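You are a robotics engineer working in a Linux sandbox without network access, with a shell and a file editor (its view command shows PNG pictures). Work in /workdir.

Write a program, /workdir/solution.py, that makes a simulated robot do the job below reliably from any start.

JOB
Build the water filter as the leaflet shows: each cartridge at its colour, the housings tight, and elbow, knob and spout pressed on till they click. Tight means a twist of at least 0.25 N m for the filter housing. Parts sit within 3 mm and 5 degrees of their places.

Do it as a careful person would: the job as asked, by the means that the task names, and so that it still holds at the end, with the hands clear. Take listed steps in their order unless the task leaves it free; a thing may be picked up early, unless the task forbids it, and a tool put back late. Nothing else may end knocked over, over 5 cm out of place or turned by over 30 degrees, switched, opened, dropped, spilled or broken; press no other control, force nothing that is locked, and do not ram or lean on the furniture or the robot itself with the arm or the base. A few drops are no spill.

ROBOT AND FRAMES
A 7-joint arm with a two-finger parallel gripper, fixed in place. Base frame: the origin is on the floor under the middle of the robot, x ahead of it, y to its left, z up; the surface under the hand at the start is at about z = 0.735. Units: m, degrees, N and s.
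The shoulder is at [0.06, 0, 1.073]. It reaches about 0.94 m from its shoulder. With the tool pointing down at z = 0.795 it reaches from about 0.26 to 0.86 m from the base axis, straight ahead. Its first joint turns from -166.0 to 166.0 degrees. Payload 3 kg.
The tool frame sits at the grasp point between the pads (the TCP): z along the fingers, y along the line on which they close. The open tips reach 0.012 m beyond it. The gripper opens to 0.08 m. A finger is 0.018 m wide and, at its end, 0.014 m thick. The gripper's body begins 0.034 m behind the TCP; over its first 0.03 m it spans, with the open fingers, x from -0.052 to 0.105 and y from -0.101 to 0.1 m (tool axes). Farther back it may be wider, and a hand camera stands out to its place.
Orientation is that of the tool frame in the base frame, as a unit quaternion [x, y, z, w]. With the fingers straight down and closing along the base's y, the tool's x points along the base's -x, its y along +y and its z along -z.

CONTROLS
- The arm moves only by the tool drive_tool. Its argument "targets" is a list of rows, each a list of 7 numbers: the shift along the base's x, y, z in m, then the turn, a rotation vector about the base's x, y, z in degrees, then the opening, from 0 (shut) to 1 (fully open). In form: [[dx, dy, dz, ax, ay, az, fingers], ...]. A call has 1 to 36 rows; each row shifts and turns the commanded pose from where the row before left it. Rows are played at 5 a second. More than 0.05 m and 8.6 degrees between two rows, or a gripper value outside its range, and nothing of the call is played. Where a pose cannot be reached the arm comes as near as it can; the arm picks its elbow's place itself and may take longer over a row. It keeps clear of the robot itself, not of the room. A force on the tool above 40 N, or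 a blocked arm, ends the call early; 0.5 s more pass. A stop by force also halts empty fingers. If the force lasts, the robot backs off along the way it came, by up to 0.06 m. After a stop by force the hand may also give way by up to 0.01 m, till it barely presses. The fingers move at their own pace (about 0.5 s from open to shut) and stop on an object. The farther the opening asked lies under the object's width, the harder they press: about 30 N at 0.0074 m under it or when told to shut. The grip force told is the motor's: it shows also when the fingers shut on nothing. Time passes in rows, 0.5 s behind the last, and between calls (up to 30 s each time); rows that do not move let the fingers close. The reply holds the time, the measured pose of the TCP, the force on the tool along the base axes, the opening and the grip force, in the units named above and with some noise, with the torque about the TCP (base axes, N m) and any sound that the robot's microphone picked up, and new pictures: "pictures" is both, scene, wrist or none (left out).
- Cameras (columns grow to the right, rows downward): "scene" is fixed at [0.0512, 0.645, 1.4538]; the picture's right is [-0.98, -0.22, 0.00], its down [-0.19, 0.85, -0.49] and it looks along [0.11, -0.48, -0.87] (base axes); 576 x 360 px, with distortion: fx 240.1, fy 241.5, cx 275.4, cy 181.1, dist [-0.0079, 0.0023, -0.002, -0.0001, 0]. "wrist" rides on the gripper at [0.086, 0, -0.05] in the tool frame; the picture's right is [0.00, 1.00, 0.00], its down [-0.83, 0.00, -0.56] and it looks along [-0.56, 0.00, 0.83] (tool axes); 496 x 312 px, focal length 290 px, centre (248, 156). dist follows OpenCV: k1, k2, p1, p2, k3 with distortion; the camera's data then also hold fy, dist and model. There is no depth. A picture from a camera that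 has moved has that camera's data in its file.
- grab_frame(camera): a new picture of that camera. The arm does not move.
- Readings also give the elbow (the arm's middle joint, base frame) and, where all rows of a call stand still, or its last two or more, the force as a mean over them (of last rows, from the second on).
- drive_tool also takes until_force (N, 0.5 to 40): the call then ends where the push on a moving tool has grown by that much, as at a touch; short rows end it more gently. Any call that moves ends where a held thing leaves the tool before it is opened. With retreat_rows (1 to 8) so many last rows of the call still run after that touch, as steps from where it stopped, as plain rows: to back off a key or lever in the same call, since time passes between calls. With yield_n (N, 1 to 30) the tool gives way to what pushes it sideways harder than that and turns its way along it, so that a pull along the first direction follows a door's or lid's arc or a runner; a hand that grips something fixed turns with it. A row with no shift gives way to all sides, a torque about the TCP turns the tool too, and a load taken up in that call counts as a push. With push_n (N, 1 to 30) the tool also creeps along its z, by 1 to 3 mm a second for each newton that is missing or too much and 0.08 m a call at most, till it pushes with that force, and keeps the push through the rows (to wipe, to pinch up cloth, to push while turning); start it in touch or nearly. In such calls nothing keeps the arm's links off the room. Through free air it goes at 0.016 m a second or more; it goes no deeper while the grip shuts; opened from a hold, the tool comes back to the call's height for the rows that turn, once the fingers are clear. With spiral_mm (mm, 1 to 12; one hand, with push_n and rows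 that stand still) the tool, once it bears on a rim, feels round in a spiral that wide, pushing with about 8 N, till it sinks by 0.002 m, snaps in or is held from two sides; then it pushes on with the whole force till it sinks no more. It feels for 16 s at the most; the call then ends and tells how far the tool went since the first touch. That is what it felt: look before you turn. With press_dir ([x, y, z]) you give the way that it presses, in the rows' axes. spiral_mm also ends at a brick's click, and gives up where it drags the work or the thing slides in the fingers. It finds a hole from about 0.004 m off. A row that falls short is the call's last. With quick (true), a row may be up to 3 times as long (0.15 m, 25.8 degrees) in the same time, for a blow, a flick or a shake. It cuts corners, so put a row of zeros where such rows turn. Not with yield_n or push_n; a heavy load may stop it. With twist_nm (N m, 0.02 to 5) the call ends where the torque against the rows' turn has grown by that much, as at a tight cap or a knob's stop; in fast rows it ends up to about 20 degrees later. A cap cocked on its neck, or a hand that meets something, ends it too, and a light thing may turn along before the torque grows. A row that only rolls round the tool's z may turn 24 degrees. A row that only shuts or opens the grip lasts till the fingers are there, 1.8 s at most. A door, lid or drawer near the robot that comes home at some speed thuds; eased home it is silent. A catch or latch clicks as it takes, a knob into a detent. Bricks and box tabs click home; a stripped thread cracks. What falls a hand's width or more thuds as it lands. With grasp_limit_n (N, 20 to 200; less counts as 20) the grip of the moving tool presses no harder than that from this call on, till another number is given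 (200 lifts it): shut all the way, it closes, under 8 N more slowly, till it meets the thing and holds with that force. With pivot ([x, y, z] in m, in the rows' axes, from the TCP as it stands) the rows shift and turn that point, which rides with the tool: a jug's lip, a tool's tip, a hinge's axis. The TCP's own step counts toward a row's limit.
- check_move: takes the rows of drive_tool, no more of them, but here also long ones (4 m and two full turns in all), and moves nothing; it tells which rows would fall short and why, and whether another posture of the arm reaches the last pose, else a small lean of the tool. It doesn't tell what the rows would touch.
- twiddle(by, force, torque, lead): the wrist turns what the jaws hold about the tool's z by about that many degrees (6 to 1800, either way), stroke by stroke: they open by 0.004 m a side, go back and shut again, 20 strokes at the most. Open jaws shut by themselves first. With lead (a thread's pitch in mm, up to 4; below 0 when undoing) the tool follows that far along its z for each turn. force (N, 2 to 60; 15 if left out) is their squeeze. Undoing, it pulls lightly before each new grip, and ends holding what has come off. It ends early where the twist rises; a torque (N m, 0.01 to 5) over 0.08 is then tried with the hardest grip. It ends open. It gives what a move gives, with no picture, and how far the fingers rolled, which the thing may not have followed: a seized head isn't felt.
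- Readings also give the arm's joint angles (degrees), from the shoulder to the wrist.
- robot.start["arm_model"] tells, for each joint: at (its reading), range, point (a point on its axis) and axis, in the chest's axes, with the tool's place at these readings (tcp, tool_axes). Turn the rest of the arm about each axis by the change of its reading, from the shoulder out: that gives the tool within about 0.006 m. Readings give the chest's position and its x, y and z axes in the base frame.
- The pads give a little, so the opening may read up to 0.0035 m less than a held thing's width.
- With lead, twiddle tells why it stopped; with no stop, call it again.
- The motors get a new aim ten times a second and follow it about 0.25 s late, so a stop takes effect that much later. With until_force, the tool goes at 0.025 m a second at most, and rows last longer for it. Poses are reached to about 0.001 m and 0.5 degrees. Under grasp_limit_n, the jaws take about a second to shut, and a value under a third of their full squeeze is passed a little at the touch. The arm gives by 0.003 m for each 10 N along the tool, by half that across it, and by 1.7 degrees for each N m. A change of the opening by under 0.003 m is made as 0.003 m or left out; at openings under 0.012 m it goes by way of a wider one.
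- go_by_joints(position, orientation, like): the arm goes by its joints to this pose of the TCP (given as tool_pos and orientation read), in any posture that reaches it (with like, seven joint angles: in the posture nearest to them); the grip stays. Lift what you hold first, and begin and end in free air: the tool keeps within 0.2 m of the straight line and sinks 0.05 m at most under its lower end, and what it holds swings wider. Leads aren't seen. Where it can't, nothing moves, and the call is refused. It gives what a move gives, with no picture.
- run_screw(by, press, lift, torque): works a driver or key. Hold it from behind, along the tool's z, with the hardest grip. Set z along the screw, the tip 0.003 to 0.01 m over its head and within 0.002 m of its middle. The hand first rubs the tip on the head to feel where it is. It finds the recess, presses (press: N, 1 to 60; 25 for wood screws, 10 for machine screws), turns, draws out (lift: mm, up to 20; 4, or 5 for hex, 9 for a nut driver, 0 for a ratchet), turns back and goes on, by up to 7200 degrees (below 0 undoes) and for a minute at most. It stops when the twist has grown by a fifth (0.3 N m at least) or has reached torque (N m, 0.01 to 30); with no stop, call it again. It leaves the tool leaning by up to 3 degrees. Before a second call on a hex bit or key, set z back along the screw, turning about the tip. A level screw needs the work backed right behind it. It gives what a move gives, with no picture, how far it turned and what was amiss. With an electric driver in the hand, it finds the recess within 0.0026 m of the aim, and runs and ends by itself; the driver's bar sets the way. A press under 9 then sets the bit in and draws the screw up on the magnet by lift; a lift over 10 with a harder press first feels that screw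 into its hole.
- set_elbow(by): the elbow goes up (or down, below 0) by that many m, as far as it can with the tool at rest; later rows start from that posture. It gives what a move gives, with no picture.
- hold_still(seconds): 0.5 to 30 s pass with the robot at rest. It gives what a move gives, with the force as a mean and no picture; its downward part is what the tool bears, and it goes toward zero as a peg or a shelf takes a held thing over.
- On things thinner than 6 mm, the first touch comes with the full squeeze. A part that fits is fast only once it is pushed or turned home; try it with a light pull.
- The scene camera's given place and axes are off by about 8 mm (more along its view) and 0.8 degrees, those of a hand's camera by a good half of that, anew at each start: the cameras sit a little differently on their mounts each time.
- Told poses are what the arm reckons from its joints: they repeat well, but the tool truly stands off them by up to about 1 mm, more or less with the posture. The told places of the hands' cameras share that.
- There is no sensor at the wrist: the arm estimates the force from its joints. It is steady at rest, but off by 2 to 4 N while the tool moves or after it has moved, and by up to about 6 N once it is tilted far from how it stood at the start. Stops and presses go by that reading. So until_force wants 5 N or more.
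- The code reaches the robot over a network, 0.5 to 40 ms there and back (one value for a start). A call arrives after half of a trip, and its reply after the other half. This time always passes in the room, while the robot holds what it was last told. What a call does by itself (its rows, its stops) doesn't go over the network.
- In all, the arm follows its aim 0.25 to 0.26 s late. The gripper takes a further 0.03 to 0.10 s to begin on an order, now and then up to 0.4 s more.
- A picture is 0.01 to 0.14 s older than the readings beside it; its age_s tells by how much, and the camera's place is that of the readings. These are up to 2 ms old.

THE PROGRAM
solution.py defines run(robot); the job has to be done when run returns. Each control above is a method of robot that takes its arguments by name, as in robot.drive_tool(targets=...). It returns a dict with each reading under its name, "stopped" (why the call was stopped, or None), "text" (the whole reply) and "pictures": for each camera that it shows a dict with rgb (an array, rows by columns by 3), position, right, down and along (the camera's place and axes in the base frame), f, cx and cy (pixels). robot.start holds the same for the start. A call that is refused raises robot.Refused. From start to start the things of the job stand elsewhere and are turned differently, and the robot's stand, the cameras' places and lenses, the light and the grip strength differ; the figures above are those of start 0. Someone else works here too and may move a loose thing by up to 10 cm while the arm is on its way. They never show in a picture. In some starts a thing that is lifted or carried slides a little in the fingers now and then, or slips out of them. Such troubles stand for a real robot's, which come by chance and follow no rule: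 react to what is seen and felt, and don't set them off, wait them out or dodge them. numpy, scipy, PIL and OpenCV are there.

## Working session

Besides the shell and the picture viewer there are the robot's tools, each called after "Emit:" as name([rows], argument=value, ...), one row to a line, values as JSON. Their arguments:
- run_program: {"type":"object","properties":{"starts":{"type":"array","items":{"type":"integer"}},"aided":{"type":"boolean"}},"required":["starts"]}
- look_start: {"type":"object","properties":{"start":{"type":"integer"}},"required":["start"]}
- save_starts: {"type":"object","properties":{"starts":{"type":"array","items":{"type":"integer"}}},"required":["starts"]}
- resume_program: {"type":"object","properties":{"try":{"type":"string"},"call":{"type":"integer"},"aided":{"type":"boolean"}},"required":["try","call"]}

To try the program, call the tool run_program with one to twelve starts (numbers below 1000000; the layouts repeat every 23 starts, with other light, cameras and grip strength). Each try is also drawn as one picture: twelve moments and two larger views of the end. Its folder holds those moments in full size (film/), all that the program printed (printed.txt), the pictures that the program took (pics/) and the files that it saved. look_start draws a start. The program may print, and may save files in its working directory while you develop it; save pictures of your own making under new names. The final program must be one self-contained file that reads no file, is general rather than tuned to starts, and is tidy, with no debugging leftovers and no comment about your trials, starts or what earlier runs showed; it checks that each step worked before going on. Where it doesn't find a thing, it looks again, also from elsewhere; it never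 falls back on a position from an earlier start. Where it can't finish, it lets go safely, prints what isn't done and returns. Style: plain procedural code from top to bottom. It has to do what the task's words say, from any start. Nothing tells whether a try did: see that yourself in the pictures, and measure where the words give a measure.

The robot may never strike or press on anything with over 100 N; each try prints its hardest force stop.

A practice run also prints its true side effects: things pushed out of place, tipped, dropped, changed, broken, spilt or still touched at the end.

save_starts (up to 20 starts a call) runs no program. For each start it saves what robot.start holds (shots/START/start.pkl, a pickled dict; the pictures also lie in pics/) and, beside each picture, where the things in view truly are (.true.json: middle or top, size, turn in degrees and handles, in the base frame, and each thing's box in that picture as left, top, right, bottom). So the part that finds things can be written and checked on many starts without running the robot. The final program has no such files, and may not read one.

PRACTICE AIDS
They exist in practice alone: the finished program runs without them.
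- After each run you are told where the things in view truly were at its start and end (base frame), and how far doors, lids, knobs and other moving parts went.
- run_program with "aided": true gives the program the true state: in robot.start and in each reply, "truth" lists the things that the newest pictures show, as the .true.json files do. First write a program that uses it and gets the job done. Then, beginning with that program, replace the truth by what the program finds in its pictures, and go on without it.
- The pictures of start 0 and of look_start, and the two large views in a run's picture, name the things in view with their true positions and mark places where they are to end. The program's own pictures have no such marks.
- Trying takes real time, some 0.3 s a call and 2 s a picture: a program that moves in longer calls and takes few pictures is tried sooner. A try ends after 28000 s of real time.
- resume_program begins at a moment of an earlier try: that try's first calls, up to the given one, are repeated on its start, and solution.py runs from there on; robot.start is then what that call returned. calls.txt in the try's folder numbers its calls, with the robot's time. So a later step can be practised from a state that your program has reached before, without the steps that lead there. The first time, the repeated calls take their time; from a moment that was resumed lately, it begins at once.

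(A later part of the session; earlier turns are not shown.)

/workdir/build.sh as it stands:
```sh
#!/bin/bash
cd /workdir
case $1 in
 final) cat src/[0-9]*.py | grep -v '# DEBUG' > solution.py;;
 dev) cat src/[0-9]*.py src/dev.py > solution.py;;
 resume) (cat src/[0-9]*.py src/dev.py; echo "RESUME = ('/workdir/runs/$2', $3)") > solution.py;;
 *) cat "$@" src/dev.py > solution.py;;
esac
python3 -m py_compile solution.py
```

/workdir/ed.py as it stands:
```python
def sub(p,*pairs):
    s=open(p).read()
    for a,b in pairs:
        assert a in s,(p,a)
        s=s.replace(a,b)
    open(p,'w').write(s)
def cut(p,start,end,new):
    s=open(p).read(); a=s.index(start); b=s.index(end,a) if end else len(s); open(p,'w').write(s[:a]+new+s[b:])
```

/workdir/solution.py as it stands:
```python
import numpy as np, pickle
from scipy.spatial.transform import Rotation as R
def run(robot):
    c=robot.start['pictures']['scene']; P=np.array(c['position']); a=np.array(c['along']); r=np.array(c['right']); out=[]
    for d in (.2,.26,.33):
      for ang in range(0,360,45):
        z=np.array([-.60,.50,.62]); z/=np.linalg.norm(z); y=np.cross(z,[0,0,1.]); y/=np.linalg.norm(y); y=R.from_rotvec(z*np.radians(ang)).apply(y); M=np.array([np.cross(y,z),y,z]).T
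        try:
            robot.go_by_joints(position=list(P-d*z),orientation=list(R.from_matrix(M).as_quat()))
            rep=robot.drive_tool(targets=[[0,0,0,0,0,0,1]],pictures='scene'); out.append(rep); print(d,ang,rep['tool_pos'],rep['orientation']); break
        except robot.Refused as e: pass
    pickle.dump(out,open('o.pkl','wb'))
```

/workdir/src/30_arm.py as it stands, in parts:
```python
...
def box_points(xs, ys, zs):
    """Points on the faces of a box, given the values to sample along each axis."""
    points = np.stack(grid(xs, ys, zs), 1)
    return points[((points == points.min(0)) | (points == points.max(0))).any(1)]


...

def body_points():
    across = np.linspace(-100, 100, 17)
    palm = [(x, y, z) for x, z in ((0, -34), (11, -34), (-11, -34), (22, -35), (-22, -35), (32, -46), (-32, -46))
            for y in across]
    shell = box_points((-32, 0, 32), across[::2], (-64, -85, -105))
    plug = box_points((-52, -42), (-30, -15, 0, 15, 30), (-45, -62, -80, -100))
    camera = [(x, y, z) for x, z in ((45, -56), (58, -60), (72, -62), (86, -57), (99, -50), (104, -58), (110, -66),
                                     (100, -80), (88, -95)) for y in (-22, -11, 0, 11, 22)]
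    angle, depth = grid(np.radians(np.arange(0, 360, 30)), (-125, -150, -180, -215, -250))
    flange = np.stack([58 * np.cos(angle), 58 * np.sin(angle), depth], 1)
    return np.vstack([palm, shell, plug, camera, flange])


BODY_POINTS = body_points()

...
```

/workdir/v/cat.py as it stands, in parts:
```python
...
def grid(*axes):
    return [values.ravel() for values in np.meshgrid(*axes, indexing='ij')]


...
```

View /workdir/v/a.png

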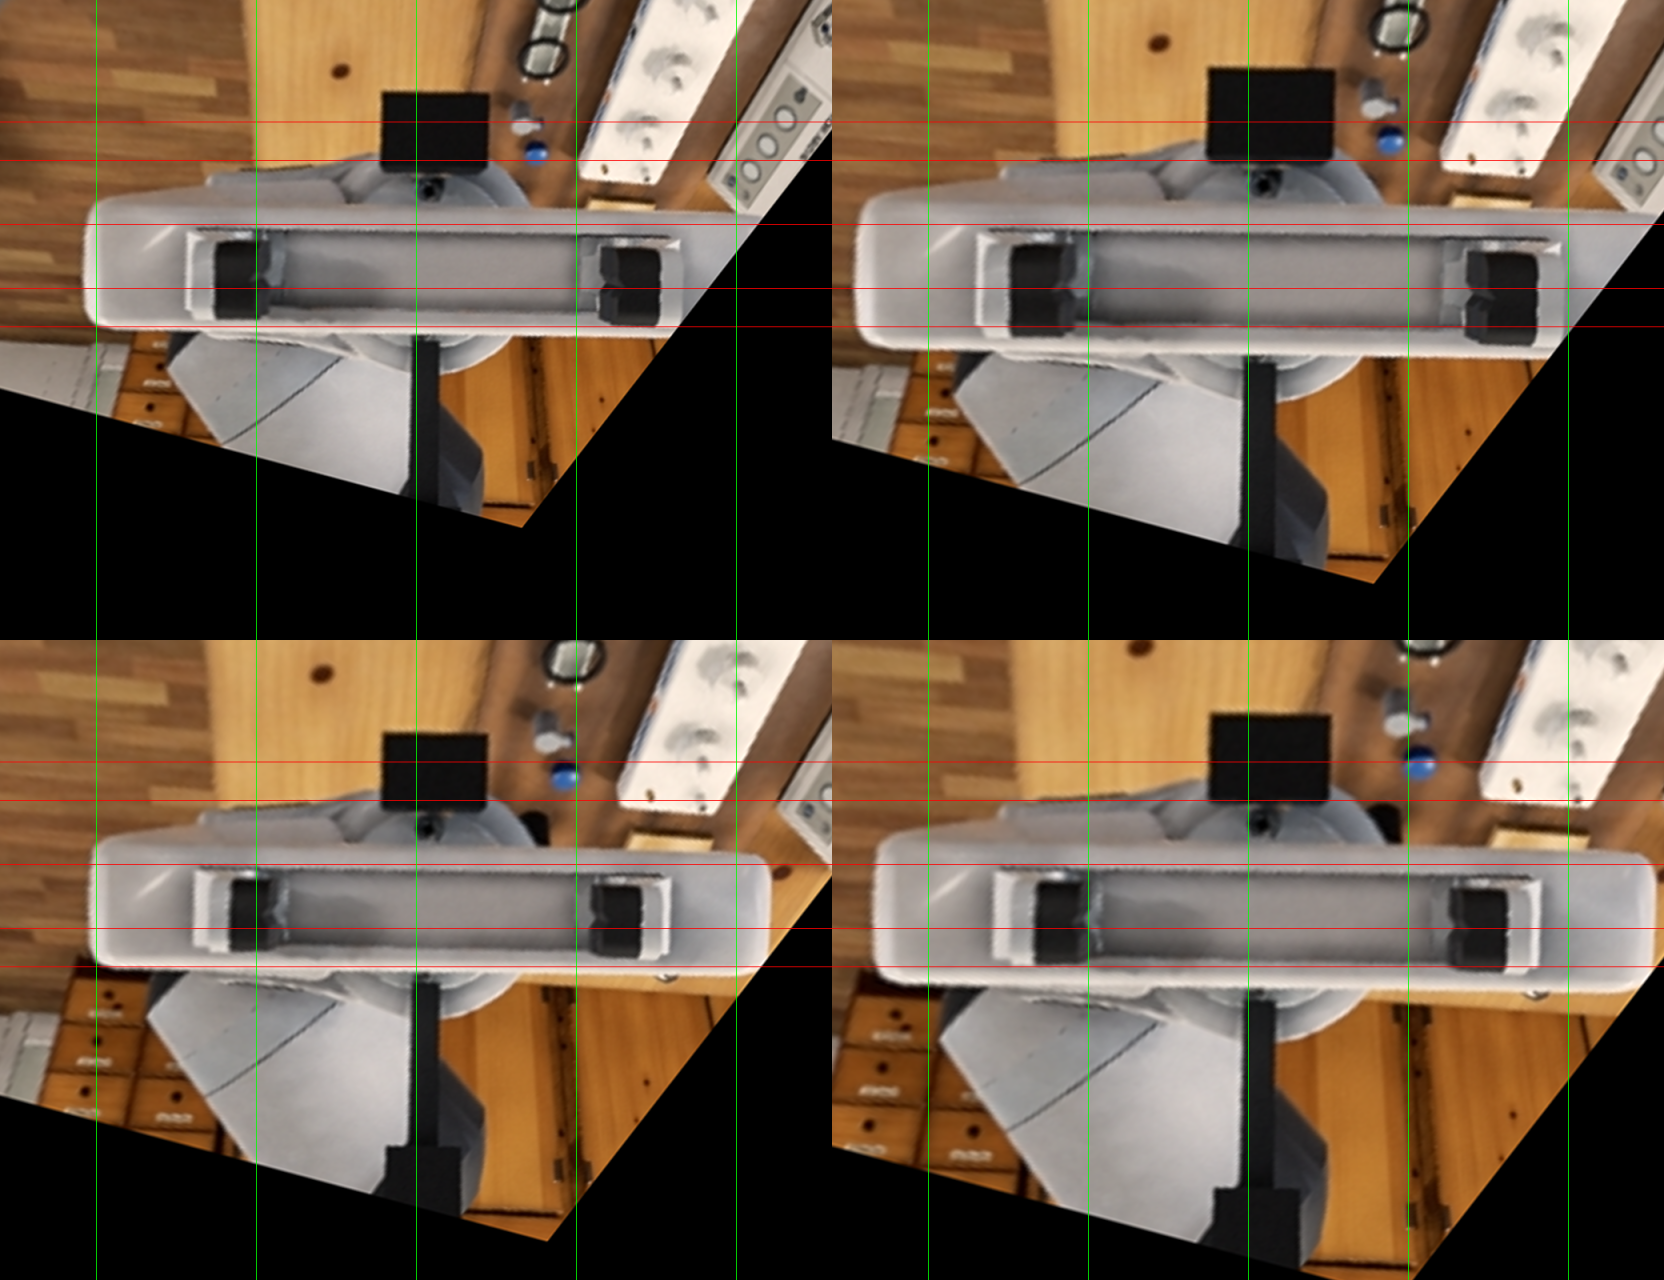

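```bash
cd /workdir && python3 - <<'E'
from ed import *
cut('src/30_arm.py','def body_points():','BODY_POINTS =','''def body_points():
    across = np.linspace(-102, 102, 17)
    palm = [(x, y, z) for x, z in ((0, -34), (11, -34), (-11, -34), (21, -35), (-21, -35)) for y in across]
    shell = box_points((-1, 0, 1), across[::2], (-50, -68, -86, -105))
    shell[:, 0] *= 23 + 9 * (1 - np.abs(shell[:, 1]) / 102)
    plug = box_points((-52, -38), (-19, -6, 6, 19), (-45, -62, -80, -100))
    camera = [(x, y, z) for x, z in ((45, -56), (58, -60), (72, -62), (86, -57), (99, -50), (104, -58), (110, -66),
                                     (100, -80), (88, -95)) for y in (-16, -5, 5, 16)]
    angle, depth = grid(np.radians(np.arange(0, 360, 30)), (-125, -150, -180, -215, -250))
    flange = np.stack([58 * np.cos(angle), 58 * np.sin(angle), depth], 1)
    return np.vstack([palm, shell, plug, camera, flange])


''')
E
python3 t_plan.py | cut -c1-900
```

```text
_start0 sea c1.3(t0,h4) | sea c1.4(t0,h4) | sea c2.4(t-5,h4) | sed c1.7(t-30,h79) | car c0.1(t-5,h79) | min c4.5(t-60,h81)>S c0.4(t15,h79) | hou c0.1(t-5,h103) | hou c4.8(t90,h75)>S c0.4(t10,h103) | hou c9.9(t-110,h9)>L c5.2(t-50,h95)>S c0.4(t15,h103) | elb c3.9(t15,h24,y-190)>S c1.7(t50,h24,y-160) | kno c3.0(t-15,h16) | spo c0.4(t-15,h165,y90) 24
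_start1 sea c1.3(t0,h4) | sea c1.3(t0,h4) | sea c1.6(t5,h4) | sed c0.7(t-20,h79) | car c0.1(t0,h79) | min c0.2(t-5,h79) | hou c0.3(t-5,h103) | hou c9.1(t-100,h57)>L c5.1(t-50,h95)>S c0.4(t10,h103) | hou c5.6(t70,h94)>S c0.4(t15,h103) | elb c15.1(t-80,h24,y-90)>L c9.6(t70,h25,y90)r>S c1.7(t50,h24,y-160) | kno c3.1(t-15,h16) | spo c0.4(t-15,h165,y90) 20
_start2 sea c1.3(t0,h4) | sea c1.3(t0,h4) | sea c3.0(t0,h4) | sed c0.1(t-10,h79) | car c0.1(t-0,h79) | min c0.4(t10,h79) | hou c0.1(t-5,h103) | hou c5.1(t60,h95)>S c0.4(t10,h103) | hou c5.2(t-50,h95)>S c0.4(t15,h103) | elb c3.9(t15,h24,y-190)>S c1.7(t50,h24,y-160) | kno c2.8(t-15,h16) | spo c0.5(t-15,h165,y90) 17
_start3 sea c1.8(t10,h4) | sea c1.8(t15,h4) | sea c3.2(t25,h8) | sed c0.2(t-5,h79) | car c0.1(t5,h79) | min c0.0(t5,h79) | hou c4.9(t90,h75)>S c0.1(t10,h103) | hou c4.5(t90,h75)>S c0.1(t10,h103) | hou c4.8(t-50,h95)>S c0.1(t10,h103) | elb c3.7(t15,h24,y-200)>S c1.5(t50,h24,y-200) | kno c1.9(t10,h16) | spo c0.4(t-10,h165,y90) 21
_start4 sea c1.3(t5,h4) | sea c1.9(t5,h4) | sea c4.5(t-20,h9) | sed c2.5(t-30,h79) | car c0.0(t-0,h79) | min c0.1(t-10,h79) | hou c5.3(t90,h75)>S c0.2(t10,h103) | hou c4.9(t-50,h95)>S c0.2(t10,h103) | hou c6.4(t90,h75)>S c0.3(t10,h103) | elb c3.7(t15,h24,y-200)>S c1.6(t50,h24,y-180) | kno c2.6(t-15,h16) | spo c0.7(t-15,h165,y90) 21
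_start9 sea c1.5(t5,h4) | sea c1.5(t10,h4) | sea c2.6(t0,h4) | sed c5.4(t-60,h81)>S c0.3(t20,h79) | car c4.2(t-60,h81)>S c0.1(t10,h79) | min c4.9(t80,h80)>S c0.2(t10,h79) | hou c0.0(t5,h103) | hou c5.3(t90,h75)>S c0.2(t10,h103) | hou c6.4(t-70,h94)>S c0.3(t10,h103) | elb c3.8(t15,h24,y-200)>S c1.6(t50,h24,y-180) | kno c2.0(t10,h16) | spo c0.2(t-10,h165,y90) 27
start10 sea c1.4(t5,h4) | sea c1.5(t5,h4) | sea c2.3(t0,h4) | sed c5.8(t80,h80)>S c0.1(t10,h79) | car c4.2(t-60,h81)>S c0.1(t15,h79) | min c0.0(t5,h79) | hou c0.0(t-0,h103) | hou c5.4(t60,h94)>S c0.1(t10,h103) | hou c5.6(t-70,h94)>S c0.2(t10,h103) | elb c14.0(t8,h15,y4)>L c9.0(t70,h25,y90)r>S c1.6(t50,h24,y-170) | kno c2.8(t-15,h17) | spo c0.2(t-10,h165,y90) 26
start11 sea c2.0(t10,h4) | sea c2.1(t10,h4) | sea c4.1(t-5,h4) | sed c2.7(t-40,h79) | car c0.4(t-10,h79) | min c0.4(t-15,h79) | hou c0.4(t-15,h103) | hou c5.1(t90,h75)>S c0.5(t-15,h103) | hou c7.9(t80,h76)>S c0.6(t20,h103) | elb c16.8(t-85,h24,y-90)>L c11.2(t70,h25,y90)r>S c3.6(t-30,h24,y30) | kno c3.6(t-15,h17) | spo c1.2(t-25,h165,y90) 17
start13 sea c1.2(t0,h4) | sea c1.5(t5,h4) | sea c2.8(t-5,h4) | sed c6.4(t70,h79)>S c0.4(t15,h79) | car c0.2(t-5,h79) | min c4.8(t80,h79)>S c0.4(t15,h79) | hou c4.8(t90,h75)>S c0.4(t10,h103) | hou c5.4(t-50,h95)>S c0.4(t15,h103) | hou c7.7(t80,h59)>S c0.5(t15,h103) | elb c3.8(t15,h24,y-200)>S c1.6(t50,h24,y-160) | kno c3.4(t-15,h16) | spo c0.9(t-20,h165,y90) 24
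start14 sea c1.2(t5,h4) | sea c1.4(t5,h4) | sea c3.1(t0,h4) | car c0.0(t0,h79) | min c0.1(t-10,h79) | sed c3.6(t40,h82) | hou c0.0(t5,h103) | hou c5.4(t-60,h94)>S c0.3(t10,h103) | hou c5.2(t-50,h95)>S c0.4(t15,h103) | elb c3.8(t15,h24,y-210)>S c1.6(t50,h24,y-190) | kno c3.8(t-15,h16) | spo c1.2(t-25,h165,y90) 23
start15 sea c1.3(t0,h4) | sea c1.4(t0,h4) | sea c4.1(t-5,h13) | sed c0.2(t-10,h79) | car c0.3(t10,h79) | min c0.1(t-5,h79) | hou c5.2(t80,h76)>S c0.4(t10,h103) | hou c5.4(t80,h76)>S c0.4(t10,h103) | hou c9.7(t-100,h11)>L c5.1(t-50,h95)>S c0.4(t15,h103) | elb c15.8(t85,h24,y90)>L c9.6(t70,h25,y90)r>S c1.7(t50,h24,y-160) | kno c2.6(t-15,h16) | spo c0.5(t-15,h165,y90) 22
start18 sea c1.4(t5,h4) | sea c1.4(t5,h4) | sea c4.0(t5,h13) | sed c0.1(t0,h79) | car c0.2(t10,h79) | min c0.1(t0,h79) | hou c0.0(t-0,h103) | hou c4.6(t90,h75)>S c0.2(t10,h103) | hou c5.0(t-50,h95)>S c0.3(t10,h103) | elb c15.2(t-3,h16,y-3)>L c9.3(t70,h25,y90)r>S c2.4(t-20,h24,y-10) | kno c3.1(t35,h16) | spo c2.5(t0,h165,y-90) 27
start20 sea c1.4(t5,h4) | sea c1.6(t5,h4) | sea c1.8(t5,h4) | sed c3.0(t-40,h79) | car c0.0(t5,h79) | min c0.0(t0,h79) | hou c4.7(t90,h75)>S c0.1(t10,h103) | hou c4.8(t90,h75)>S c0.2(t10,h103) | hou c5.0(t-50,h95)>S c0.4(t10,h103) | elb c8.4(t65,h25,y90)r>S c1.6(t50,h24,y-180) | kno c2.7(t-15,h16) | spo c0.6(t-15,h165,y90) 22
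```

```bash
cd /workdir && ./build.sh dev
```

```text
(no output)
```

Emit:
run_program(starts=[6,7,8,9,10,11,13,18], aided=true)

```text
start 6: the program ran to its end; ended at 1395 s after 641 calls; force stops 0; side effects: none; picture: runs/029_start6/film.png
truly, at the start (base frame, m): filter base middle [0.651, 0.495, 0.783], turned -45.0 degrees; housing seal middle [0.443, 0.511, 0.762], turned -45.0 degrees; sediment cartridge middle [0.893, 0.187, 0.784], turned 166.0 degrees; housing seal middle [0.506, 0.449, 0.762], turned -45.0 degrees; carbon cartridge middle [0.689, 0.176, 0.796], turned 40.0 degrees; housing seal middle [0.568, 0.387, 0.762], turned -45.0 degrees; mineral cartridge middle [0.812, 0.121, 0.784], turned 23.0 degrees; filter housing middle [0.518, 0.746, 0.774], turned 32.0 degrees; filter housing middle [0.421, 0.616, 0.808], turned -45.0 degrees; filter housing middle [0.329, 0.596, 0.774], turned 4.0 degrees; spout middle [0.841, 0.308, 0.845], turned -85.0 degrees; tap knob middle [0.669, 0.269, 0.756], turned 156.0 degrees; inlet elbow middle [0.63, 0.326, 0.763], turned -135.0 degrees
truly, at the end (base frame, m): filter base middle [0.65, 0.495, 0.783], turned -45.0 degrees; sediment cartridge middle [0.587, 0.558, 0.848], turned -91.0 degrees; housing seal middle [0.586, 0.558, 0.784], turned -45.0 degrees; carbon cartridge middle [0.65, 0.495, 0.848], turned 66.0 degrees; housing seal middle [0.649, 0.495, 0.784], turned -52.0 degrees; mineral cartridge middle [0.713, 0.431, 0.848], turned 46.0 degrees; filter housing middle [0.714, 0.431, 0.848], turned 70.0 degrees; filter housing middle [0.587, 0.558, 0.848], turned -63.0 degrees; filter housing middle [0.65, 0.495, 0.848], turned -35.0 degrees; spout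 middle [0.756, 0.378, 0.867], turned -45.0 degrees; tap knob middle [0.742, 0.364, 0.791], turned 139.0 degrees; inlet elbow middle [0.535, 0.61, 0.797], turned -46.0 degrees
!! line_up: not got there seal 103
!! insert failed seal 103
!! dropped seal 103
!! dropped housing 304
!! line_up: not got there housing 344
!! insert failed housing 344
!! dropped housing 344
The water filter is built.
cpu 84 calls 641 pictures 162 t 1394.8

start 7: the program ran to its end; ended at 1454 s after 665 calls; force stops 1, the hardest at 40 N; side effects: none; picture: runs/029_start7/film.png
truly, at the start (base frame, m): filter base middle [0.641, 0.499, 0.783], turned -46.0 degrees; housing seal middle [0.408, 0.476, 0.762], turned -45.0 degrees; sediment cartridge middle [0.821, 0.18, 0.796], turned -116.0 degrees; housing seal middle [0.47, 0.414, 0.762], turned -45.0 degrees; carbon cartridge middle [0.635, 0.165, 0.796], turned -165.0 degrees; housing seal middle [0.532, 0.351, 0.762], turned -45.0 degrees; mineral cartridge middle [0.803, 0.088, 0.784], turned 100.0 degrees; filter housing middle [0.486, 0.703, 0.774], turned 5.0 degrees; filter housing middle [0.378, 0.572, 0.774], turned 55.0 degrees; filter housing middle [0.279, 0.613, 0.773], turned 135.0 degrees; spout middle [0.806, 0.273, 0.845], turned -85.0 degrees; tap knob middle [0.63, 0.233, 0.756], turned -134.0 degrees; inlet elbow middle [0.594, 0.29, 0.763], turned -135.0 degrees
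truly, at the end (base frame, m): filter base middle [0.641, 0.498, 0.783], turned -45.0 degrees; sediment cartridge middle [0.579, 0.562, 0.848], turned -130.0 degrees; carbon cartridge middle [0.642, 0.498, 0.848], turned -50.0 degrees; mineral cartridge middle [0.704, 0.435, 0.848], turned 133.0 degrees; filter housing middle [0.705, 0.434, 0.848], turned 65.0 degrees; filter housing middle [0.578, 0.562, 0.848], turned 83.0 degrees; filter housing middle [0.641, 0.498, 0.848], turned 67.0 degrees; spout middle [0.746, 0.381, 0.867], turned -46.0 degrees; tap knob middle [0.732, 0.367, 0.791], turned 129.0 degrees; inlet elbow middle [0.527, 0.614, 0.797], turned -46.0 degrees
!! insert failed seal 119
!! dropped seal 119
!! line_up: not got there seal 135
!! insert failed seal 135
!! dropped seal 135
The water filter is built.
cpu 89 calls 665 pictures 168 t 1454.1

start 8: the program ran to its end; ended at 1097 s after 525 calls; force stops 1, the hardest at 40 N; side effects: none; picture: runs/029_start8/film.png
truly, at the start (base frame, m): filter base middle [0.71, -0.16, 0.783], turned -90.0 degrees; housing seal middle [0.575, -0.002, 0.762], turned -90.0 degrees; sediment cartridge middle [0.593, -0.539, 0.784], turned 160.0 degrees; housing seal middle [0.575, -0.09, 0.762], turned -90.0 degrees; carbon cartridge middle [0.535, -0.417, 0.796], turned 134.0 degrees; housing seal middle [0.575, -0.178, 0.762], turned -90.0 degrees; mineral cartridge middle [0.487, -0.513, 0.784], turned 41.0 degrees; filter housing middle [0.804, 0.155, 0.774], turned 137.0 degrees; filter housing middle [0.645, 0.131, 0.774], turned 36.0 degrees; filter housing middle [0.549, 0.178, 0.774], turned -180.0 degrees; spout middle [0.712, -0.427, 0.845], turned -130.0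 degrees; tap knob middle [0.57, -0.32, 0.756], turned -90.0 degrees; inlet elbow middle [0.576, -0.265, 0.763], turned 180.0 degrees; seal rest middle [0.575, -0.09, 0.753], turned -90.0 degrees; walnut pastry board middle [0.67, -0.16, 0.741], turned -90.0 degrees
truly, at the end (base frame, m): filter base middle [0.674, -0.169, 0.783], turned -65.0 degrees; housing seal middle [0.706, -0.269, 0.804], turned -91.0 degrees; sediment cartridge middle [0.593, -0.539, 0.784], turned 160.0 degrees; housing seal middle [0.637, -0.088, 0.784], turned -62.0 degrees; carbon cartridge middle [0.535, -0.417, 0.796], turned 134.0 degrees; housing seal middle [0.674, -0.17, 0.784], turned -69.0 degrees; mineral cartridge middle [0.487, -0.513, 0.784], turned 41.0 degrees; filter housing middle [0.804, 0.154, 0.774], turned 82.0 degrees; filter housing middle [0.645, 0.131, 0.774], turned 36.0 degrees; filter housing middle [0.549, 0.178, 0.774], turned -180.0 degrees; spout middle [0.71, -0.424, 0.844], turned -132.0 degrees; tap knob middle [0.57, -0.32, 0.756], turned -90.0 degrees; inlet elbow middle [0.576, -0.265, 0.763], turned 180.0 degrees; seal rest middle [0.545, -0.101, 0.753], turned -78.0 degrees; walnut pastry board middle [0.67, -0.16, 0.741], turned -90.0 degrees
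!! insert failed seal 111
!! dropped seal 111
!! line_up: not got there seal 127
!! insert failed seal 127
!! dropped seal 127
!! not well seal 157 True
!! line_up: not got there seal 171
!! insert failed seal 171
!! dropped seal 171
!! pick_up: touched early seal 220 [-0.33  0.26  8.57] [0.5, 2.3, 0.3]
!! pick_up: touched early seal 231 [0.22 0.02 8.26] [-0.8, 2.9, 0.3]
!! pick_up: touched early seal 242 [-0.59 -0.9   8.28] [-0.6, 1.3, 0.8]
!! pick_up: touched early seal 253 [-0.37 -0.02  8.31] [-0.3, 1.7, 1.2]
!! pick_up: touched early seal 264 [-2.1   0.97  8.94] [-1.3, 2.7, 2.5]
!! pick_up: touched early seal 275 [-2.43 -0.07  9.17] [-1.7, -0.6, 2.4]
!! pick_up: touched early seal 286 [-0.23 -0.05  7.9 ] [-0.8, 1.0, 2.4]
!! pick_up: touched early seal 297 [-2.34  0.19  9.18] [0.5, 1.8, 0.8]
!! pick_up: touched early seal 308 [-1.65  0.12  9.7 ] [0.5, 0.4, 0.7]
!! pick_up: touched early seal 319 [-0.69  0.7   8.26] [-1.2, 1.3, 1.1]
!! pick_up: touched early seal 330 [ 0.27 -0.28  8.09] [-0.1, 0.1, 0.1]
!! pick_up: touched early seal 341 [-2.22  1.05  9.9 ] [-1.2, 2.3, 1.6]
!! pick_up: touched early seal 352 [-3.15  0.1  10.03] [0.7, 1.8, 3.0]
!! pick_up: touched early seal 363 [1.58 0.19 9.16] [-2.2, 0.8, 1.7]
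!! pick_up: touched early seal 375 [0.87 0.16 7.61] [-1.3, 1.5, 1.0]
!! pick_up: touched early seal 386 [0.11 0.66 8.85] [-1.3, 0.1, 1.1]
!! pick_up: touched early seal 397 [0.31 0.3  8.54] [-0.5, 2.7, 1.7]
!! pick_up: touched early seal 408 [-0.37 -0.35  8.14] [0.4, 3.4, 1.4]
!! pick_up: touched early seal 421 [1.65 1.   8.41] [0.7, 1.7, -0.5]
!! pick_up: touched early seal 432 [-1.12 -0.54  3.9 ] [-1.3, 2.6, 1.9]
!! pick_up: touched early seal 443 [-3.64  0.26  9.19] [-2.0, 1.7, 0.1]
!! pick_up: touched early seal 454 [ 1.15 -0.65  8.25] [0.4, 1.0, -0.6]
!! pick_up: touched early seal 466 [0.63 0.77 7.8 ] [-0.2, 2.3, 1.7]
!! pick_up: touched early seal 478 [2.98 1.01 9.75] [0.4, 1.2, 2.7]
!! pick_up: touched early seal 489 [-4.66  0.26  9.32] [-0.3, 2.9, 0.7]
!! pick_up: touched early seal 500 [0.2  0.64 2.99] [-0.2, 0.8, 1.2]
!! pick_up: touched early seal 511 [1.47 0.42 8.87] [-0.2, 2.4, 0.8]
!! pick_up: touched early seal 522 [-1.15  0.01  8.74] [1.3, 0.8, 1.0]
Not done: seal, sediment, carbon, mineral, housing, housing, housing, elbow, knob, spout
cpu 107 calls 525 pictures 189 t 1096.5

start 9: the program ran to its end; ended at 1365 s after 632 calls; force stops 0; side effects: none; picture: runs/029_start9/film.png
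truly, at the start (base frame, m): filter base middle [0.642, 0.416, 0.783], turned -44.0 degrees; housing seal middle [0.434, 0.428, 0.762], turned -44.0 degrees; sediment cartridge middle [0.893, 0.038, 0.752], turned 39.0 degrees; housing seal middle [0.498, 0.367, 0.762], turned -44.0 degrees; carbon cartridge middle [0.575, 0.089, 0.752], turned -45.0 degrees; housing seal middle [0.561, 0.306, 0.762], turned -44.0 degrees; mineral cartridge middle [0.819, -0.032, 0.751], turned 46.0 degrees; filter housing middle [0.327, 0.685, 0.768], turned 139.0 degrees; filter housing middle [0.41, 0.533, 0.808], turned -44.0 degrees; filter housing middle [0.325, 0.57, 0.774], turned -118.0 degrees; spout middle [0.835, 0.232, 0.845], turned -84.0 degrees; tap knob middle [0.683, 0.203, 0.756], turned 8.0 degrees; inlet elbow middle [0.624, 0.246, 0.763], turned -134.0 degrees; seal rest middle [0.498, 0.367, 0.753], turned -44.0 degrees
truly, at the end (base frame, m): filter base middle [0.642, 0.416, 0.783], turned -44.0 degrees; housing seal middle [0.707, 0.354, 0.784], turned -59.0 degrees; sediment cartridge middle [0.577, 0.479, 0.848], turned 24.0 degrees; housing seal middle [0.578, 0.478, 0.784], turned -44.0 degrees; carbon cartridge middle [0.642, 0.416, 0.848], turned -9.0 degrees; housing seal middle [0.641, 0.416, 0.784], turned -44.0 degrees; mineral cartridge middle [0.707, 0.354, 0.848], turned -67.0 degrees; filter housing middle [0.706, 0.353, 0.848], turned 75.0 degrees; filter housing middle [0.577, 0.479, 0.848], turned -62.0 degrees; filter housing middle [0.642, 0.416, 0.848], turned 75.0 degrees; spout middle [0.75, 0.301, 0.867], turned -44.0 degrees; tap knob middle [0.736, 0.287, 0.791], turned -35.0 degrees; inlet elbow middle [0.525, 0.529,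 0.797], turned -45.0 degrees; seal rest middle [0.496, 0.368, 0.753], turned -44.0 degrees
!! pick_up: touched early seal 35 [-1.64 -0.42  5.51] [-0.4, 0.9, -3.3]
The water filter is built.
cpu 95 calls 632 pictures 163 t 1365.3

start 10: the program ran to its end; ended at 1405 s after 691 calls; force stops 1, the hardest at 40 N; side effects: none; picture: runs/029_start10/film.png
truly, at the start (base frame, m): filter base middle [0.573, 0.482, 0.783], turned -44.0 degrees; housing seal middle [0.373, 0.511, 0.762], turned -45.0 degrees; sediment cartridge middle [0.862, 0.162, 0.751], turned 44.0 degrees; housing seal middle [0.435, 0.449, 0.762], turned -45.0 degrees; carbon cartridge middle [0.541, 0.151, 0.751], turned 135.0 degrees; housing seal middle [0.497, 0.387, 0.762], turned -45.0 degrees; mineral cartridge middle [0.714, 0.175, 0.796], turned 26.0 degrees; filter housing middle [0.277, 0.748, 0.769], turned 135.0 degrees; filter housing middle [0.35, 0.616, 0.808], turned -45.0 degrees; filter housing middle [0.236, 0.644, 0.774], turned 135.0 degrees; spout middle [0.77, 0.308, 0.845], turned -85.0 degrees; tap knob middle [0.594, 0.283, 0.756], turned -45.0 degrees; inlet elbow middle [0.564, 0.329, 0.76], turned 69.0 degrees
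truly, at the end (base frame, m): filter base middle [0.573, 0.482, 0.783], turned -44.0 degrees; housing seal middle [0.637, 0.42, 0.784], turned -52.0 degrees; sediment cartridge middle [0.509, 0.544, 0.848], turned 142.0 degrees; housing seal middle [0.508, 0.544, 0.784], turned -47.0 degrees; carbon cartridge middle [0.573, 0.481, 0.848], turned -150.0 degrees; mineral cartridge middle [0.637, 0.419, 0.848], turned 46.0 degrees; filter housing middle [0.637, 0.419, 0.848], turned 59.0 degrees; filter housing middle [0.508, 0.544, 0.848], turned -66.0 degrees; filter housing middle [0.573, 0.482, 0.848], turned -28.0 degrees; spout middle [0.68, 0.367, 0.867], turned -44.0 degrees; tap knob middle [0.667, 0.353, 0.791], turned -55.0 degrees; inlet elbow middle [0.456, 0.595, 0.797], turned -43.0 degrees
!! insert failed knob 649
The water filter is built.
cpu 97 calls 691 pictures 167 t 1405.0

start 11: the program ran to its end; ended at 895 s after 446 calls; force stops 0; side effects: none; picture: runs/029_start11/film.png
truly, at the start (base frame, m): filter base middle [0.702, 0.484, 0.783], turned -50.0 degrees; housing seal middle [0.479, 0.476, 0.762], turned -45.0 degrees; sediment cartridge middle [0.93, 0.15, 0.784], turned 44.0 degrees; housing seal middle [0.541, 0.414, 0.762], turned -45.0 degrees; carbon cartridge middle [0.716, 0.17, 0.796], turned -58.0 degrees; housing seal middle [0.603, 0.351, 0.762], turned -45.0 degrees; mineral cartridge middle [0.762, 0.034, 0.784], turned -75.0 degrees; filter housing middle [0.456, 0.58, 0.808], turned -45.0 degrees; filter housing middle [0.368, 0.629, 0.774], turned 135.0 degrees; spout middle [0.876, 0.272, 0.845], turned -85.0 degrees; tap knob middle [0.7, 0.247, 0.756], turned -45.0 degrees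; inlet elbow middle [0.685, 0.32, 0.76], turned 141.0 degrees; seal rest middle [0.541, 0.414, 0.753], turned -45.0 degrees
truly, at the end (base frame, m): filter base middle [0.701, 0.484, 0.783], turned -50.0 degrees; housing seal middle [0.767, 0.417, 0.797], turned 180.0 degrees; sediment cartridge middle [0.93, 0.15, 0.784], turned 44.0 degrees; housing seal middle [0.644, 0.553, 0.784], turned 115.0 degrees; carbon cartridge middle [0.716, 0.17, 0.796], turned -58.0 degrees; housing seal middle [0.793, 0.459, 0.774], turned 40.0 degrees; mineral cartridge middle [0.762, 0.034, 0.784], turned -75.0 degrees; filter housing middle [0.456, 0.58, 0.808], turned -45.0 degrees; filter housing middle [0.367, 0.629, 0.774], turned 135.0 degrees; spout middle [0.873, 0.274, 0.844], turned -89.0 degrees; tap knob middle [0.7, 0.247, 0.756], turned -45.0 degrees; inlet elbow middle [0.685, 0.32, 0.76], turned 141.0 degrees; seal rest middle [0.534, 0.421, 0.753], turned -43.0 degrees
!! pick_up: touched early seal 112 [ 1.92 -0.38  9.22] [0.8, -2.0, 1.9]
!! pick_up: touched early seal 123 [-0.22  0.83  2.75] [1.0, 0.1, 0.4]
!! pick_up: touched early seal 135 [-0.34  0.77  2.61] [2.5, -1.7, 5.5]
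!! not well seal 172 True
!! pick_up: bad grip seal 184 61.6 None
!! insert failed seal 228
!! dropped seal 228
!! pick_up: touched early seal 240 [-0.1  -0.54  3.16] [-0.2, 0.9, 0.4]
!! insert failed seal 258
!! dropped seal 258
!! pick_up: touched early seal 270 [-0.27 -0.15  2.83] [1.2, -0.7, 7.2]
!! line_up: not got there seal 286
!! insert failed seal 286
!! dropped seal 286
!! line_up: not got there seal 314
!! insert failed seal 314
!! dropped seal 314
!! pick_up: touched early seal 326 [-0.63  0.41  3.56] [2.7, -0.3, 2.6]
!! pick_up: touched early seal 338 [-0.64 -0.54  4.41] [2.8, -1.3, 2.0]
!! line_up: not got there seal 353
!! insert failed seal 353
!! dropped seal 353
!! line_up: not got there seal 381
!! insert failed seal 381
!! dropped seal 381
!! line_up: not got there seal 397
!! insert failed seal 397
!! dropped seal 397
!! line_up: not got there seal 413
!! insert failed seal 413
!! dropped seal 413
!! line_up: not got there seal 430
!! insert failed seal 430
!! dropped seal 430
Not done: seal, sediment, carbon, mineral, housing, housing, housing, elbow, knob, spout
cpu 64 calls 446 pictures 145 t 894.6

start 13: the program ran to its end; ended at 594 s after 287 calls; force stops 1, the hardest at 40 N; side effects: none; picture: runs/029_start13/film.png
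truly, at the start (base frame, m): filter base middle [0.686, 0.46, 0.783], turned -45.0 degrees; housing seal middle [0.479, 0.476, 0.762], turned -45.0 degrees; sediment cartridge middle [0.891, 0.062, 0.751], turned 22.0 degrees; housing seal middle [0.541, 0.414, 0.762], turned -45.0 degrees; carbon cartridge middle [0.737, 0.156, 0.796], turned -83.0 degrees; housing seal middle [0.603, 0.351, 0.762], turned -45.0 degrees; mineral cartridge middle [0.856, 0.023, 0.752], turned -142.0 degrees; filter housing middle [0.514, 0.699, 0.774], turned 146.0 degrees; filter housing middle [0.483, 0.591, 0.774], turned -156.0 degrees; filter housing middle [0.354, 0.529, 0.774], turned -57.0 degrees; spout middle [0.876, 0.273, 0.845], turned -85.0 degrees; tap knob middle [0.7, 0.247, 0.756], turned -45.0 degrees; inlet elbow middle [0.665, 0.29, 0.763], turned -135.0 degrees
truly, at the end (base frame, m): filter base middle [0.685, 0.459, 0.783], turned -45.0 degrees; housing seal middle [0.748, 0.395, 0.784], turned -67.0 degrees; sediment cartridge middle [0.502, 0.497, 0.764], turned 51.0 degrees; housing seal middle [0.622, 0.522, 0.784], turned -44.0 degrees; carbon cartridge middle [0.686, 0.46, 0.848], turned -55.0 degrees; housing seal middle [0.685, 0.458, 0.784], turned 83.0 degrees; mineral cartridge middle [0.749, 0.396, 0.848], turned -36.0 degrees; filter housing middle [0.514, 0.699, 0.774], turned 146.0 degrees; filter housing middle [0.483, 0.591, 0.774], turned -156.0 degrees; filter housing middle [0.354, 0.529, 0.774], turned -57.0 degrees; spout middle [0.874, 0.273, 0.844], turned -85.0 degrees; tap knob middle [0.7, 0.247, 0.756], turned -45.0 degrees; inlet elbow middle [0.665, 0.29, 0.763], turned -135.0 degrees
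!! not well sediment 247 True
Not done: sediment, housing, housing, housing, elbow, knob, spout
cpu 63 calls 287 pictures 100 t 594.2

start 18: the program ran to its end; ended at 1674 s after 776 calls; force stops 0; side effects: filter housing0 on the floor; picture: runs/029_start18/film.png
truly, at the start (base frame, m): filter base middle [0.629, 0.465, 0.783], turned 121.0 degrees; housing seal middle [0.408, 0.476, 0.762], turned -45.0 degrees; sediment cartridge middle [0.784, 0.159, 0.796], turned 12.0 degrees; housing seal middle [0.47, 0.414, 0.762], turned -45.0 degrees; carbon cartridge middle [0.611, 0.141, 0.784], turned -61.0 degrees; housing seal middle [0.533, 0.351, 0.762], turned -45.0 degrees; mineral cartridge middle [0.716, 0.035, 0.784], turned 93.0 degrees; filter housing middle [0.3, 0.734, 0.762], turned -115.0 degrees; filter housing middle [0.385, 0.58, 0.808], turned -45.0 degrees; filter housing middle [0.297, 0.539, 0.774], turned 15.0 degrees; spout middle [0.806, 0.272, 0.845], turned -85.0 degrees; tap knob middle [0.629, 0.247, 0.756], turned -45.0 degrees; inlet elbow middle [0.603, 0.301, 0.76], turned 50.0 degrees; seal rest middle [0.47, 0.414, 0.753], turned -45.0 degrees; walnut pastry board middle [0.587, 0.431, 0.741], turned -45.0 degrees
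truly, at the end (base frame, m): filter base middle [0.63, 0.465, 0.783], turned 121.0 degrees; housing seal middle [0.584, 0.542, 0.784], turned -67.0 degrees; sediment cartridge middle [0.676, 0.388, 0.848], turned 5.0 degrees; housing seal middle [0.63, 0.465, 0.784], turned -60.0 degrees; carbon cartridge middle [0.63, 0.464, 0.848], turned -177.0 degrees; housing seal middle [0.677, 0.388, 0.784], turned -59.0 degrees; mineral cartridge middle [0.584, 0.542, 0.848], turned 135.0 degrees; filter housing middle [0.676, 0.388, 0.848], turned -80.0 degrees; filter housing middle [0.63, 0.465, 0.848], turned 90.0 degrees; spout middle [0.802, 0.274, 0.844], turned -89.0 degrees; tap knob middle [0.629, 0.248, 0.756], turned -45.0 degrees; inlet elbow middle [0.603, 0.301, 0.76], turned 50.0 degrees; seal rest middle [0.473, 0.413, 0.753], turned -45.0 degrees; walnut pastry board middle [0.587, 0.431, 0.741], turned -45.0 degrees
!! insert failed seal 111
!! dropped seal 111
!! line_up: not got there carbon 184
!! insert failed carbon 184
!! dropped carbon 184
!! line_up: not got there housing 379
!! insert failed housing 379
!! dropped housing 379
!! dropped housing 501
Not done: housing, elbow, knob, spout
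cpu 108 calls 776 pictures 270 t 1673.6
```

```bash
cd /workdir && for s in 6 7 8 9 10 11 13 18; do echo "== $s"; grep -n "^\[.*seal\|dropped seal\|passed its limit\|left the tool" runs/029_start$s/out.txt | head -9 | cut -c1-150 | sed 's/err.*cost/cost/'; done; sed -n '25,90p' runs/029_start8/out.txt | cut -c1-150
```

```text
== 6
2:[31 p15] ('seal', -90.0, 0) at [504. 449. 762.] cost 1.3 tilt 0 h 4 yaw 0 direct
17:[63 p26] ('seal', 0.0, 0) at [567. 387. 762.] cost 1.4 tilt 0 h 4 yaw 0 direct
32:[95 p37] ('seal', 90.0, 0) at [440. 515. 762.] cost 4.1 tilt 5 h 13 yaw 0 direct
35:   [call 103 drive_tool stopped: stopped in row 14: the held thing left the tool; the commanded pose is now the measured one] [0.592, 0.4846, 0.860
38:!! dropped seal 103
41:[117 p44] ('seal', 90.0, 0) at [557. 473. 750.] cost 5.5 tilt 0 h 13 yaw 0 direct
112:   [call 304 drive_tool stopped: stopped in row 7: the held thing left the tool; the commanded pose is now the measured one] [0.2656, 0.5739, 0.82
126:   [call 344 drive_tool stopped: stopped in row 1: the held thing left the tool; the commanded pose is now the measured one] [0.1647, 0.5138, 0.87
== 7
2:[31 p15] ('seal', -90.0, 0) at [470. 414. 763.] cost 1.5 tilt 5 h 4 yaw 0 direct
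4:   [call 37 drive_tool stopped: stopped in row 1: the force on the tool passed its limit at 40 N (the readings are from after the stop); the command
20:[67 p27] ('seal', 0.0, 0) at [533. 352. 762.] cost 1.5 tilt 5 h 4 yaw 0 direct
37:[103 p39] ('seal', 90.0, 0) at [406. 478. 763.] cost 4.0 tilt 10 h 13 yaw 0 direct
43:   lower 37.3 [0.29 0.13] [-2.1, -0.7, 2.2] stopped in row 5: the held thing left the tool; the commanded pose is now the measured one
46:!! dropped seal 119
48:[127 p47] ('seal', 90.0, 0) at [699. 437. 797.] cost 2.2 tilt -10 h 4 yaw 0 direct
51:   [call 135 drive_tool stopped: stopped in row 5: the held thing left the tool; the commanded pose is now the measured one] [0.6994, 0.4368, 0.86]
54:!! dropped seal 135
== 8
2:[31 p15] ('seal', -90.0, 0) at [575. -91. 762.] cost 1.6 tilt 10 h 4 yaw 0 direct
17:[63 p26] ('seal', 0.0, 0) at [ 575. -182.  762.] cost 1.6 tilt 10 h 4 yaw 0 direct
32:[95 p37] ('seal', 90.0, 0) at [575.  -8. 762.] cost 4.4 tilt 5 h 13 yaw 0 direct
39:   [call 109 drive_tool stopped: stopped in row 1: the held thing left the tool; the commanded pose is now the measured one] [0.7116, -0.2517, 0.83
42:!! dropped seal 111
44:[119 p45] ('seal', 90.0, 0) at [ 713. -257.  797.] cost 1.9 tilt -5 h 4 yaw 0 direct
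47:   [call 127 drive_tool stopped: stopped in row 3: the held thing left the tool; the commanded pose is now the measured one] [0.713, -0.257, 0.8582
50:!! dropped seal 127
52:[135 p49] ('seal', 90.0, 0) at [ 711. -251.  789.] cost 3.9 tilt 15 h 13 yaw 0 direct
== 9
2:[31 p15] ('seal', -90.0, 0) at [497. 368. 763.] cost 1.3 tilt 10 h 4 yaw 0 direct
6:[42 p19] ('seal', -90.0, 0) at [497. 367. 763.] cost 1.7 tilt 0 h 4 yaw 0 direct
21:[74 p30] ('seal', 0.0, 0) at [560. 306. 762.] cost 1.3 tilt 5 h 4 yaw 0 direct
36:[106 p41] ('seal', 90.0, 0) at [439. 424. 762.] cost 2.6 tilt 0 h 4 yaw 0 direct
== 10
2:[31 p15] ('seal', -90.0, 0) at [436. 449. 763.] cost 1.2 tilt 5 h 4 yaw 0 direct
4:   [call 37 drive_tool stopped: stopped in row 1: the force on the tool passed its limit at 40 N (the readings are from after the stop); the command
30:[87 p32] ('seal', 0.0, 0) at [496. 387. 762.] cost 1.3 tilt 5 h 4 yaw 0 direct
45:[119 p43] ('seal', 90.0, 0) at [365. 515. 763.] cost 2.0 tilt 0 h 4 yaw 0 direct
== 11
2:[31 p15] ('seal', -90.0, 0) at [541. 414. 763.] cost 1.9 tilt 10 h 4 yaw 0 direct
17:[63 p26] ('seal', 0.0, 0) at [603. 350. 763.] cost 1.9 tilt 10 h 4 yaw 0 direct
39:[108 p40] ('seal', 90.0, 0) at [476. 475. 763.] cost 3.9 tilt -5 h 4 yaw 0 direct
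43:[119 p44] ('seal', 90.0, 0) at [477. 477. 763.] cost 4.4 tilt -10 h 13 yaw 0 direct
47:[130 p48] ('seal', 90.0, 0) at [477. 476. 763.] cost 4.4 tilt -10 h 13 yaw 0 direct
51:[142 p52] ('seal', 90.0, 0) at [478. 476. 763.] cost 4.5 tilt 10 h 13 yaw 0 direct
69:[178 p64] ('seal', 90.0, 0) at [758. 416. 795.] cost 3.5 tilt -10 h 9 yaw 0 direct
74:[192 p68] ('seal', 90.0, 0) at [758. 414. 788.] cost 6.1 tilt -10 h 13 yaw 0 direct
77:   [call 200 drive_tool stopped: stopped in row 5: the held thing left the tool; the commanded pose is now the measured one] [0.7563, 0.4133, 0.835
== 13
2:[31 p15] ('seal', -90.0, 0) at [541. 415. 763.] cost 1.1 tilt 0 h 4 yaw 0 direct
4:   [call 37 drive_tool stopped: stopped in row 1: the force on the tool passed its limit at 40 N (the readings are from after the stop); the command
18:[63 p26] ('seal', 0.0, 0) at [611. 346. 763.] cost 1.3 tilt 5 h 4 yaw 0 direct
35:[99 p38] ('seal', 90.0, 0) at [480. 475. 763.] cost 2.6 tilt -5 h 4 yaw 0 direct
== 18
2:[31 p15] ('seal', -90.0, 0) at [533. 351. 762.] cost 1.3 tilt 5 h 4 yaw 0 direct
17:[63 p26] ('seal', 0.0, 0) at [469. 414. 762.] cost 1.3 tilt 5 h 4 yaw 0 direct
32:[95 p37] ('seal', 90.0, 0) at [408. 477. 763.] cost 4.0 tilt 5 h 13 yaw 0 direct
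39:   [call 109 drive_tool stopped: stopped in row 1: the held thing left the tool; the commanded pose is now the measured one] [0.583, 0.5442, 0.8281
42:!! dropped seal 111
44:[119 p45] ('seal', 90.0, 0) at [587. 543. 796.] cost 2.4 tilt 25 h 4 yaw 0 direct
70:   [call 184 drive_tool stopped: stopped in row 11: the held thing left the tool; the commanded pose is now the measured one] [0.639, 0.2597, 1.009
140:   [call 379 drive_tool stopped: stopped in row 10: the held thing left the tool; the commanded pose is now the measured one] [0.6094, 0.0868, 1.0
182:   [call 501 drive_tool stopped: stopped in row 12: the held thing left the tool; the commanded pose is now the measured one] [0.3652, 0.6684, 1.0
   measure_grip 0.64 gain 0.26 [-1.27 -0.36  1.67] [ 0.74 10.63  0.08] ERR [ 1.8 -1.7 -0.6] tilt 11/10
   lower 14.7 [0.39 0.23] [0.3, 0.9, 0.7] 
   measure_grip 0.89 gain 0.08 [ 0.98 -0.16  0.58] [0.06 3.13 0.  ] ERR [ 1.5 -1.7 -1.3] tilt 3/1
   lower 5.7 [0.08 0.4 ] [0.4, 1.6, -0.1] 
   base_seen 0.99 [ 0.04 -0.27 -0.13] [ 0.   -0.    0.02]
   inspect [0.81 0.83 0.38 0.51 0.46 0.45 0.5  0.52 0.61 0.6  0.52] 0.48 [ 0.26 -0.26 -1.12] [ 0.14 -0.65  0.04]
   find_again seal 35 [0.67, 0.13] moved [-0.17 -5.2   0.51]
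[95 p37] ('seal', 90.0, 0) at [575.  -8. 762.] err [ 0.35 -0.78  0.3 ] yaw 83.8 cost 4.4 tilt 5 h 13 yaw 0 direct
   still_there 0.78 0.47 [0.3  0.29 0.  ]
   gripped 25.1 41.3
   lower 54.4 [ 0.14 -0.05] [-0.4, -0.2, -0.4] 
   base_seen 0.98 [-0.06 -0.08 -0.26] [ 0.   -0.   -0.05]
   stub 0.7 [ 0.27 -0.46 -0.  ]
   lower 34.7 [0.47 0.21] [-1.1, 2.5, -0.1] 
   [call 109 drive_tool stopped: stopped in row 1: the held thing left the tool; the commanded pose is now the measured one] [0.7116, -0.2517, 0.8316]
   lower 36.6 [ 0.57 -0.3 ] [-0.1, 3.1, 1.4] stopped in row 2: the force on the tool changed by as much as was asked; the commanded pose now lies on t
!! insert failed seal 111
!! dropped seal 111
   find_again seal 35 [0.61, 0.16] moved [ 1.84 -5.44 11.86]
[119 p45] ('seal', 90.0, 0) at [ 713. -257.  797.] err [-0.02 -0.97  0.05] yaw -133.5 cost 1.9 tilt -5 h 4 yaw 0 direct
   still_there 0.8 0.44 [ 0.1  -0.49  0.  ]
   gripped 54.1 41.3
   [call 127 drive_tool stopped: stopped in row 3: the held thing left the tool; the commanded pose is now the measured one] [0.713, -0.257, 0.8582] [
!! line_up: not got there seal 127
!! insert failed seal 127
!! dropped seal 127
   find_again seal 35 [0.33, 0.2] moved [-1.67  6.06  3.69]
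[135 p49] ('seal', 90.0, 0) at [ 711. -251.  789.] err [ 0.3  -3.81 -7.12] yaw 33.7 cost 3.9 tilt 15 h 13 yaw 0 direct
   still_there 0.28 0.08 [-1.42  0.27 -0.  ]
   gripped 45.1 41.6
   lower 23.6 [-0.25  0.87] [0.1, 0.1, -6.6] 
   measure_grip 0.26 gain 0.14 [ 4.02 -0.06 -2.37] [3.48 2.47 0.02] ERR [-4.  -2.7 -1. ] tilt 4/32
   lower 14.0 [ 0.27 -0.43] [1.7, -1.1, -7.0] 
   measure_grip 0.22 gain 0.03 [-0.36  0.    0.28] [-0.04 -1.64 -0.  ] ERR [-3.3 -3.2 -2.2] tilt 2/29
   lower 11.6 [0.62 0.46] [-0.8, -0.3, -9.5] stopped in row 4: the force on the tool changed by as much as was asked; the commanded pose now lies on t
   base_seen 0.17 [ 0.78  1.28 -0.03] [0.   0.   0.43]
   inspect [0.5  0.45 0.37 0.43 0.42 0.51 0.82 0.65 0.54 0.42 0.48] 0.54 [ 2.89 -0.21  9.66] [ 12.    24.26 133.84]
!! not well seal 157 True
   find_again seal 35 [0.6, 0.73] moved [-0.   -0.24 -0.23]
[163 p58] ('seal', 90.0, 0) at [ 714. -251.  794.] err [-0.1  -1.5   0.43] yaw 115.5 cost 2.7 tilt -0 h 9 yaw 0 direct
   still_there 0.78 0.36 [ 0.28  0.64 -0.  ]
   gripped 55.0 41.8
   [call 171 drive_tool stopped: stopped in row 5: the held thing left the tool; the commanded pose is now the measured one] [0.7142, -0.2504, 0.8606]
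!! line_up: not got there seal 171
!! insert failed seal 171
!! dropped seal 171
   find_again seal 35 [0.22, 0.01] moved [-10.06  -8.81  10.4 ]
   find_again rest 130 [0.56, 0.09] moved [-31.13  -6.88   0.  ]
   find_again seal 220 [0.34, 0.17] moved [-37.99  81.15  -0.16]
   find_again seal 45 [0.25, 0.26] moved [ 0.08 -0.3  -0.35]
   find_again rest 130 [0.7, 0.86] moved [ 0.52 -0.65 -0.  ]
   find_again seal 700 [0.56, 0.52] moved [-37.82  82.05  -0.27]
   find_again seal 45 [0.3, 0.34] moved [-0.14 -0.38 -0.13]
[216 p80] ('seal', 90.0, 0) at [637. -89. 785.] err [ 0.67 -1.14  0.63] yaw -141.8 cost 1.0 tilt 5 h 4 yaw 0 direct
   still_there 0.46 0.17 [ 0.24 -0.38 -0.  ]
!! pick_up: touched early seal 220 [-0.33  0.26  8.57] [0.5, 2.3, 0.3]
   find_again seal 35 [0.32, 0.35] moved [ 0.11 -0.03  0.25]
[227 p84] ('seal', 90.0, 0) at [637. -89. 785.] err [ 0.78 -1.17  0.88] yaw -142.5 cost 1.0 tilt 5 h 4 yaw 0 direct
   still_there 0.39 0.16 [-0.    0.09 -0.  ]
!! pick_up: touched early seal 231 [0.22 0.02 8.26] [-0.8, 2.9, 0.3]
   find_again seal 35 [0.12, 0.32] moved [-0.01 -0.    0.01]
[238 p88] ('seal', 90.0, 0) at [637. -89. 785.] err [ 0.77 -1.17  0.9 ] yaw -142.9 cost 1.0 tilt 5 h 4 yaw 0 direct
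   still_there 0.46 0.19 [ 0.27 -0.26 -0.  ]
!! pick_up: touched early seal 242 [-0.59 -0.9   8.28] [-0.6, 1.3, 0.8]
   find_again seal 35 [0.3, 0.31] moved [ 0.01 -0.02 -0.01]
[249 p92] ('seal', 90.0, 0) at [637. -89. 785.] err [ 0.78 -1.19  0.89] yaw -143.1 cost 1.0 tilt 5 h 4 yaw 0 direct
```

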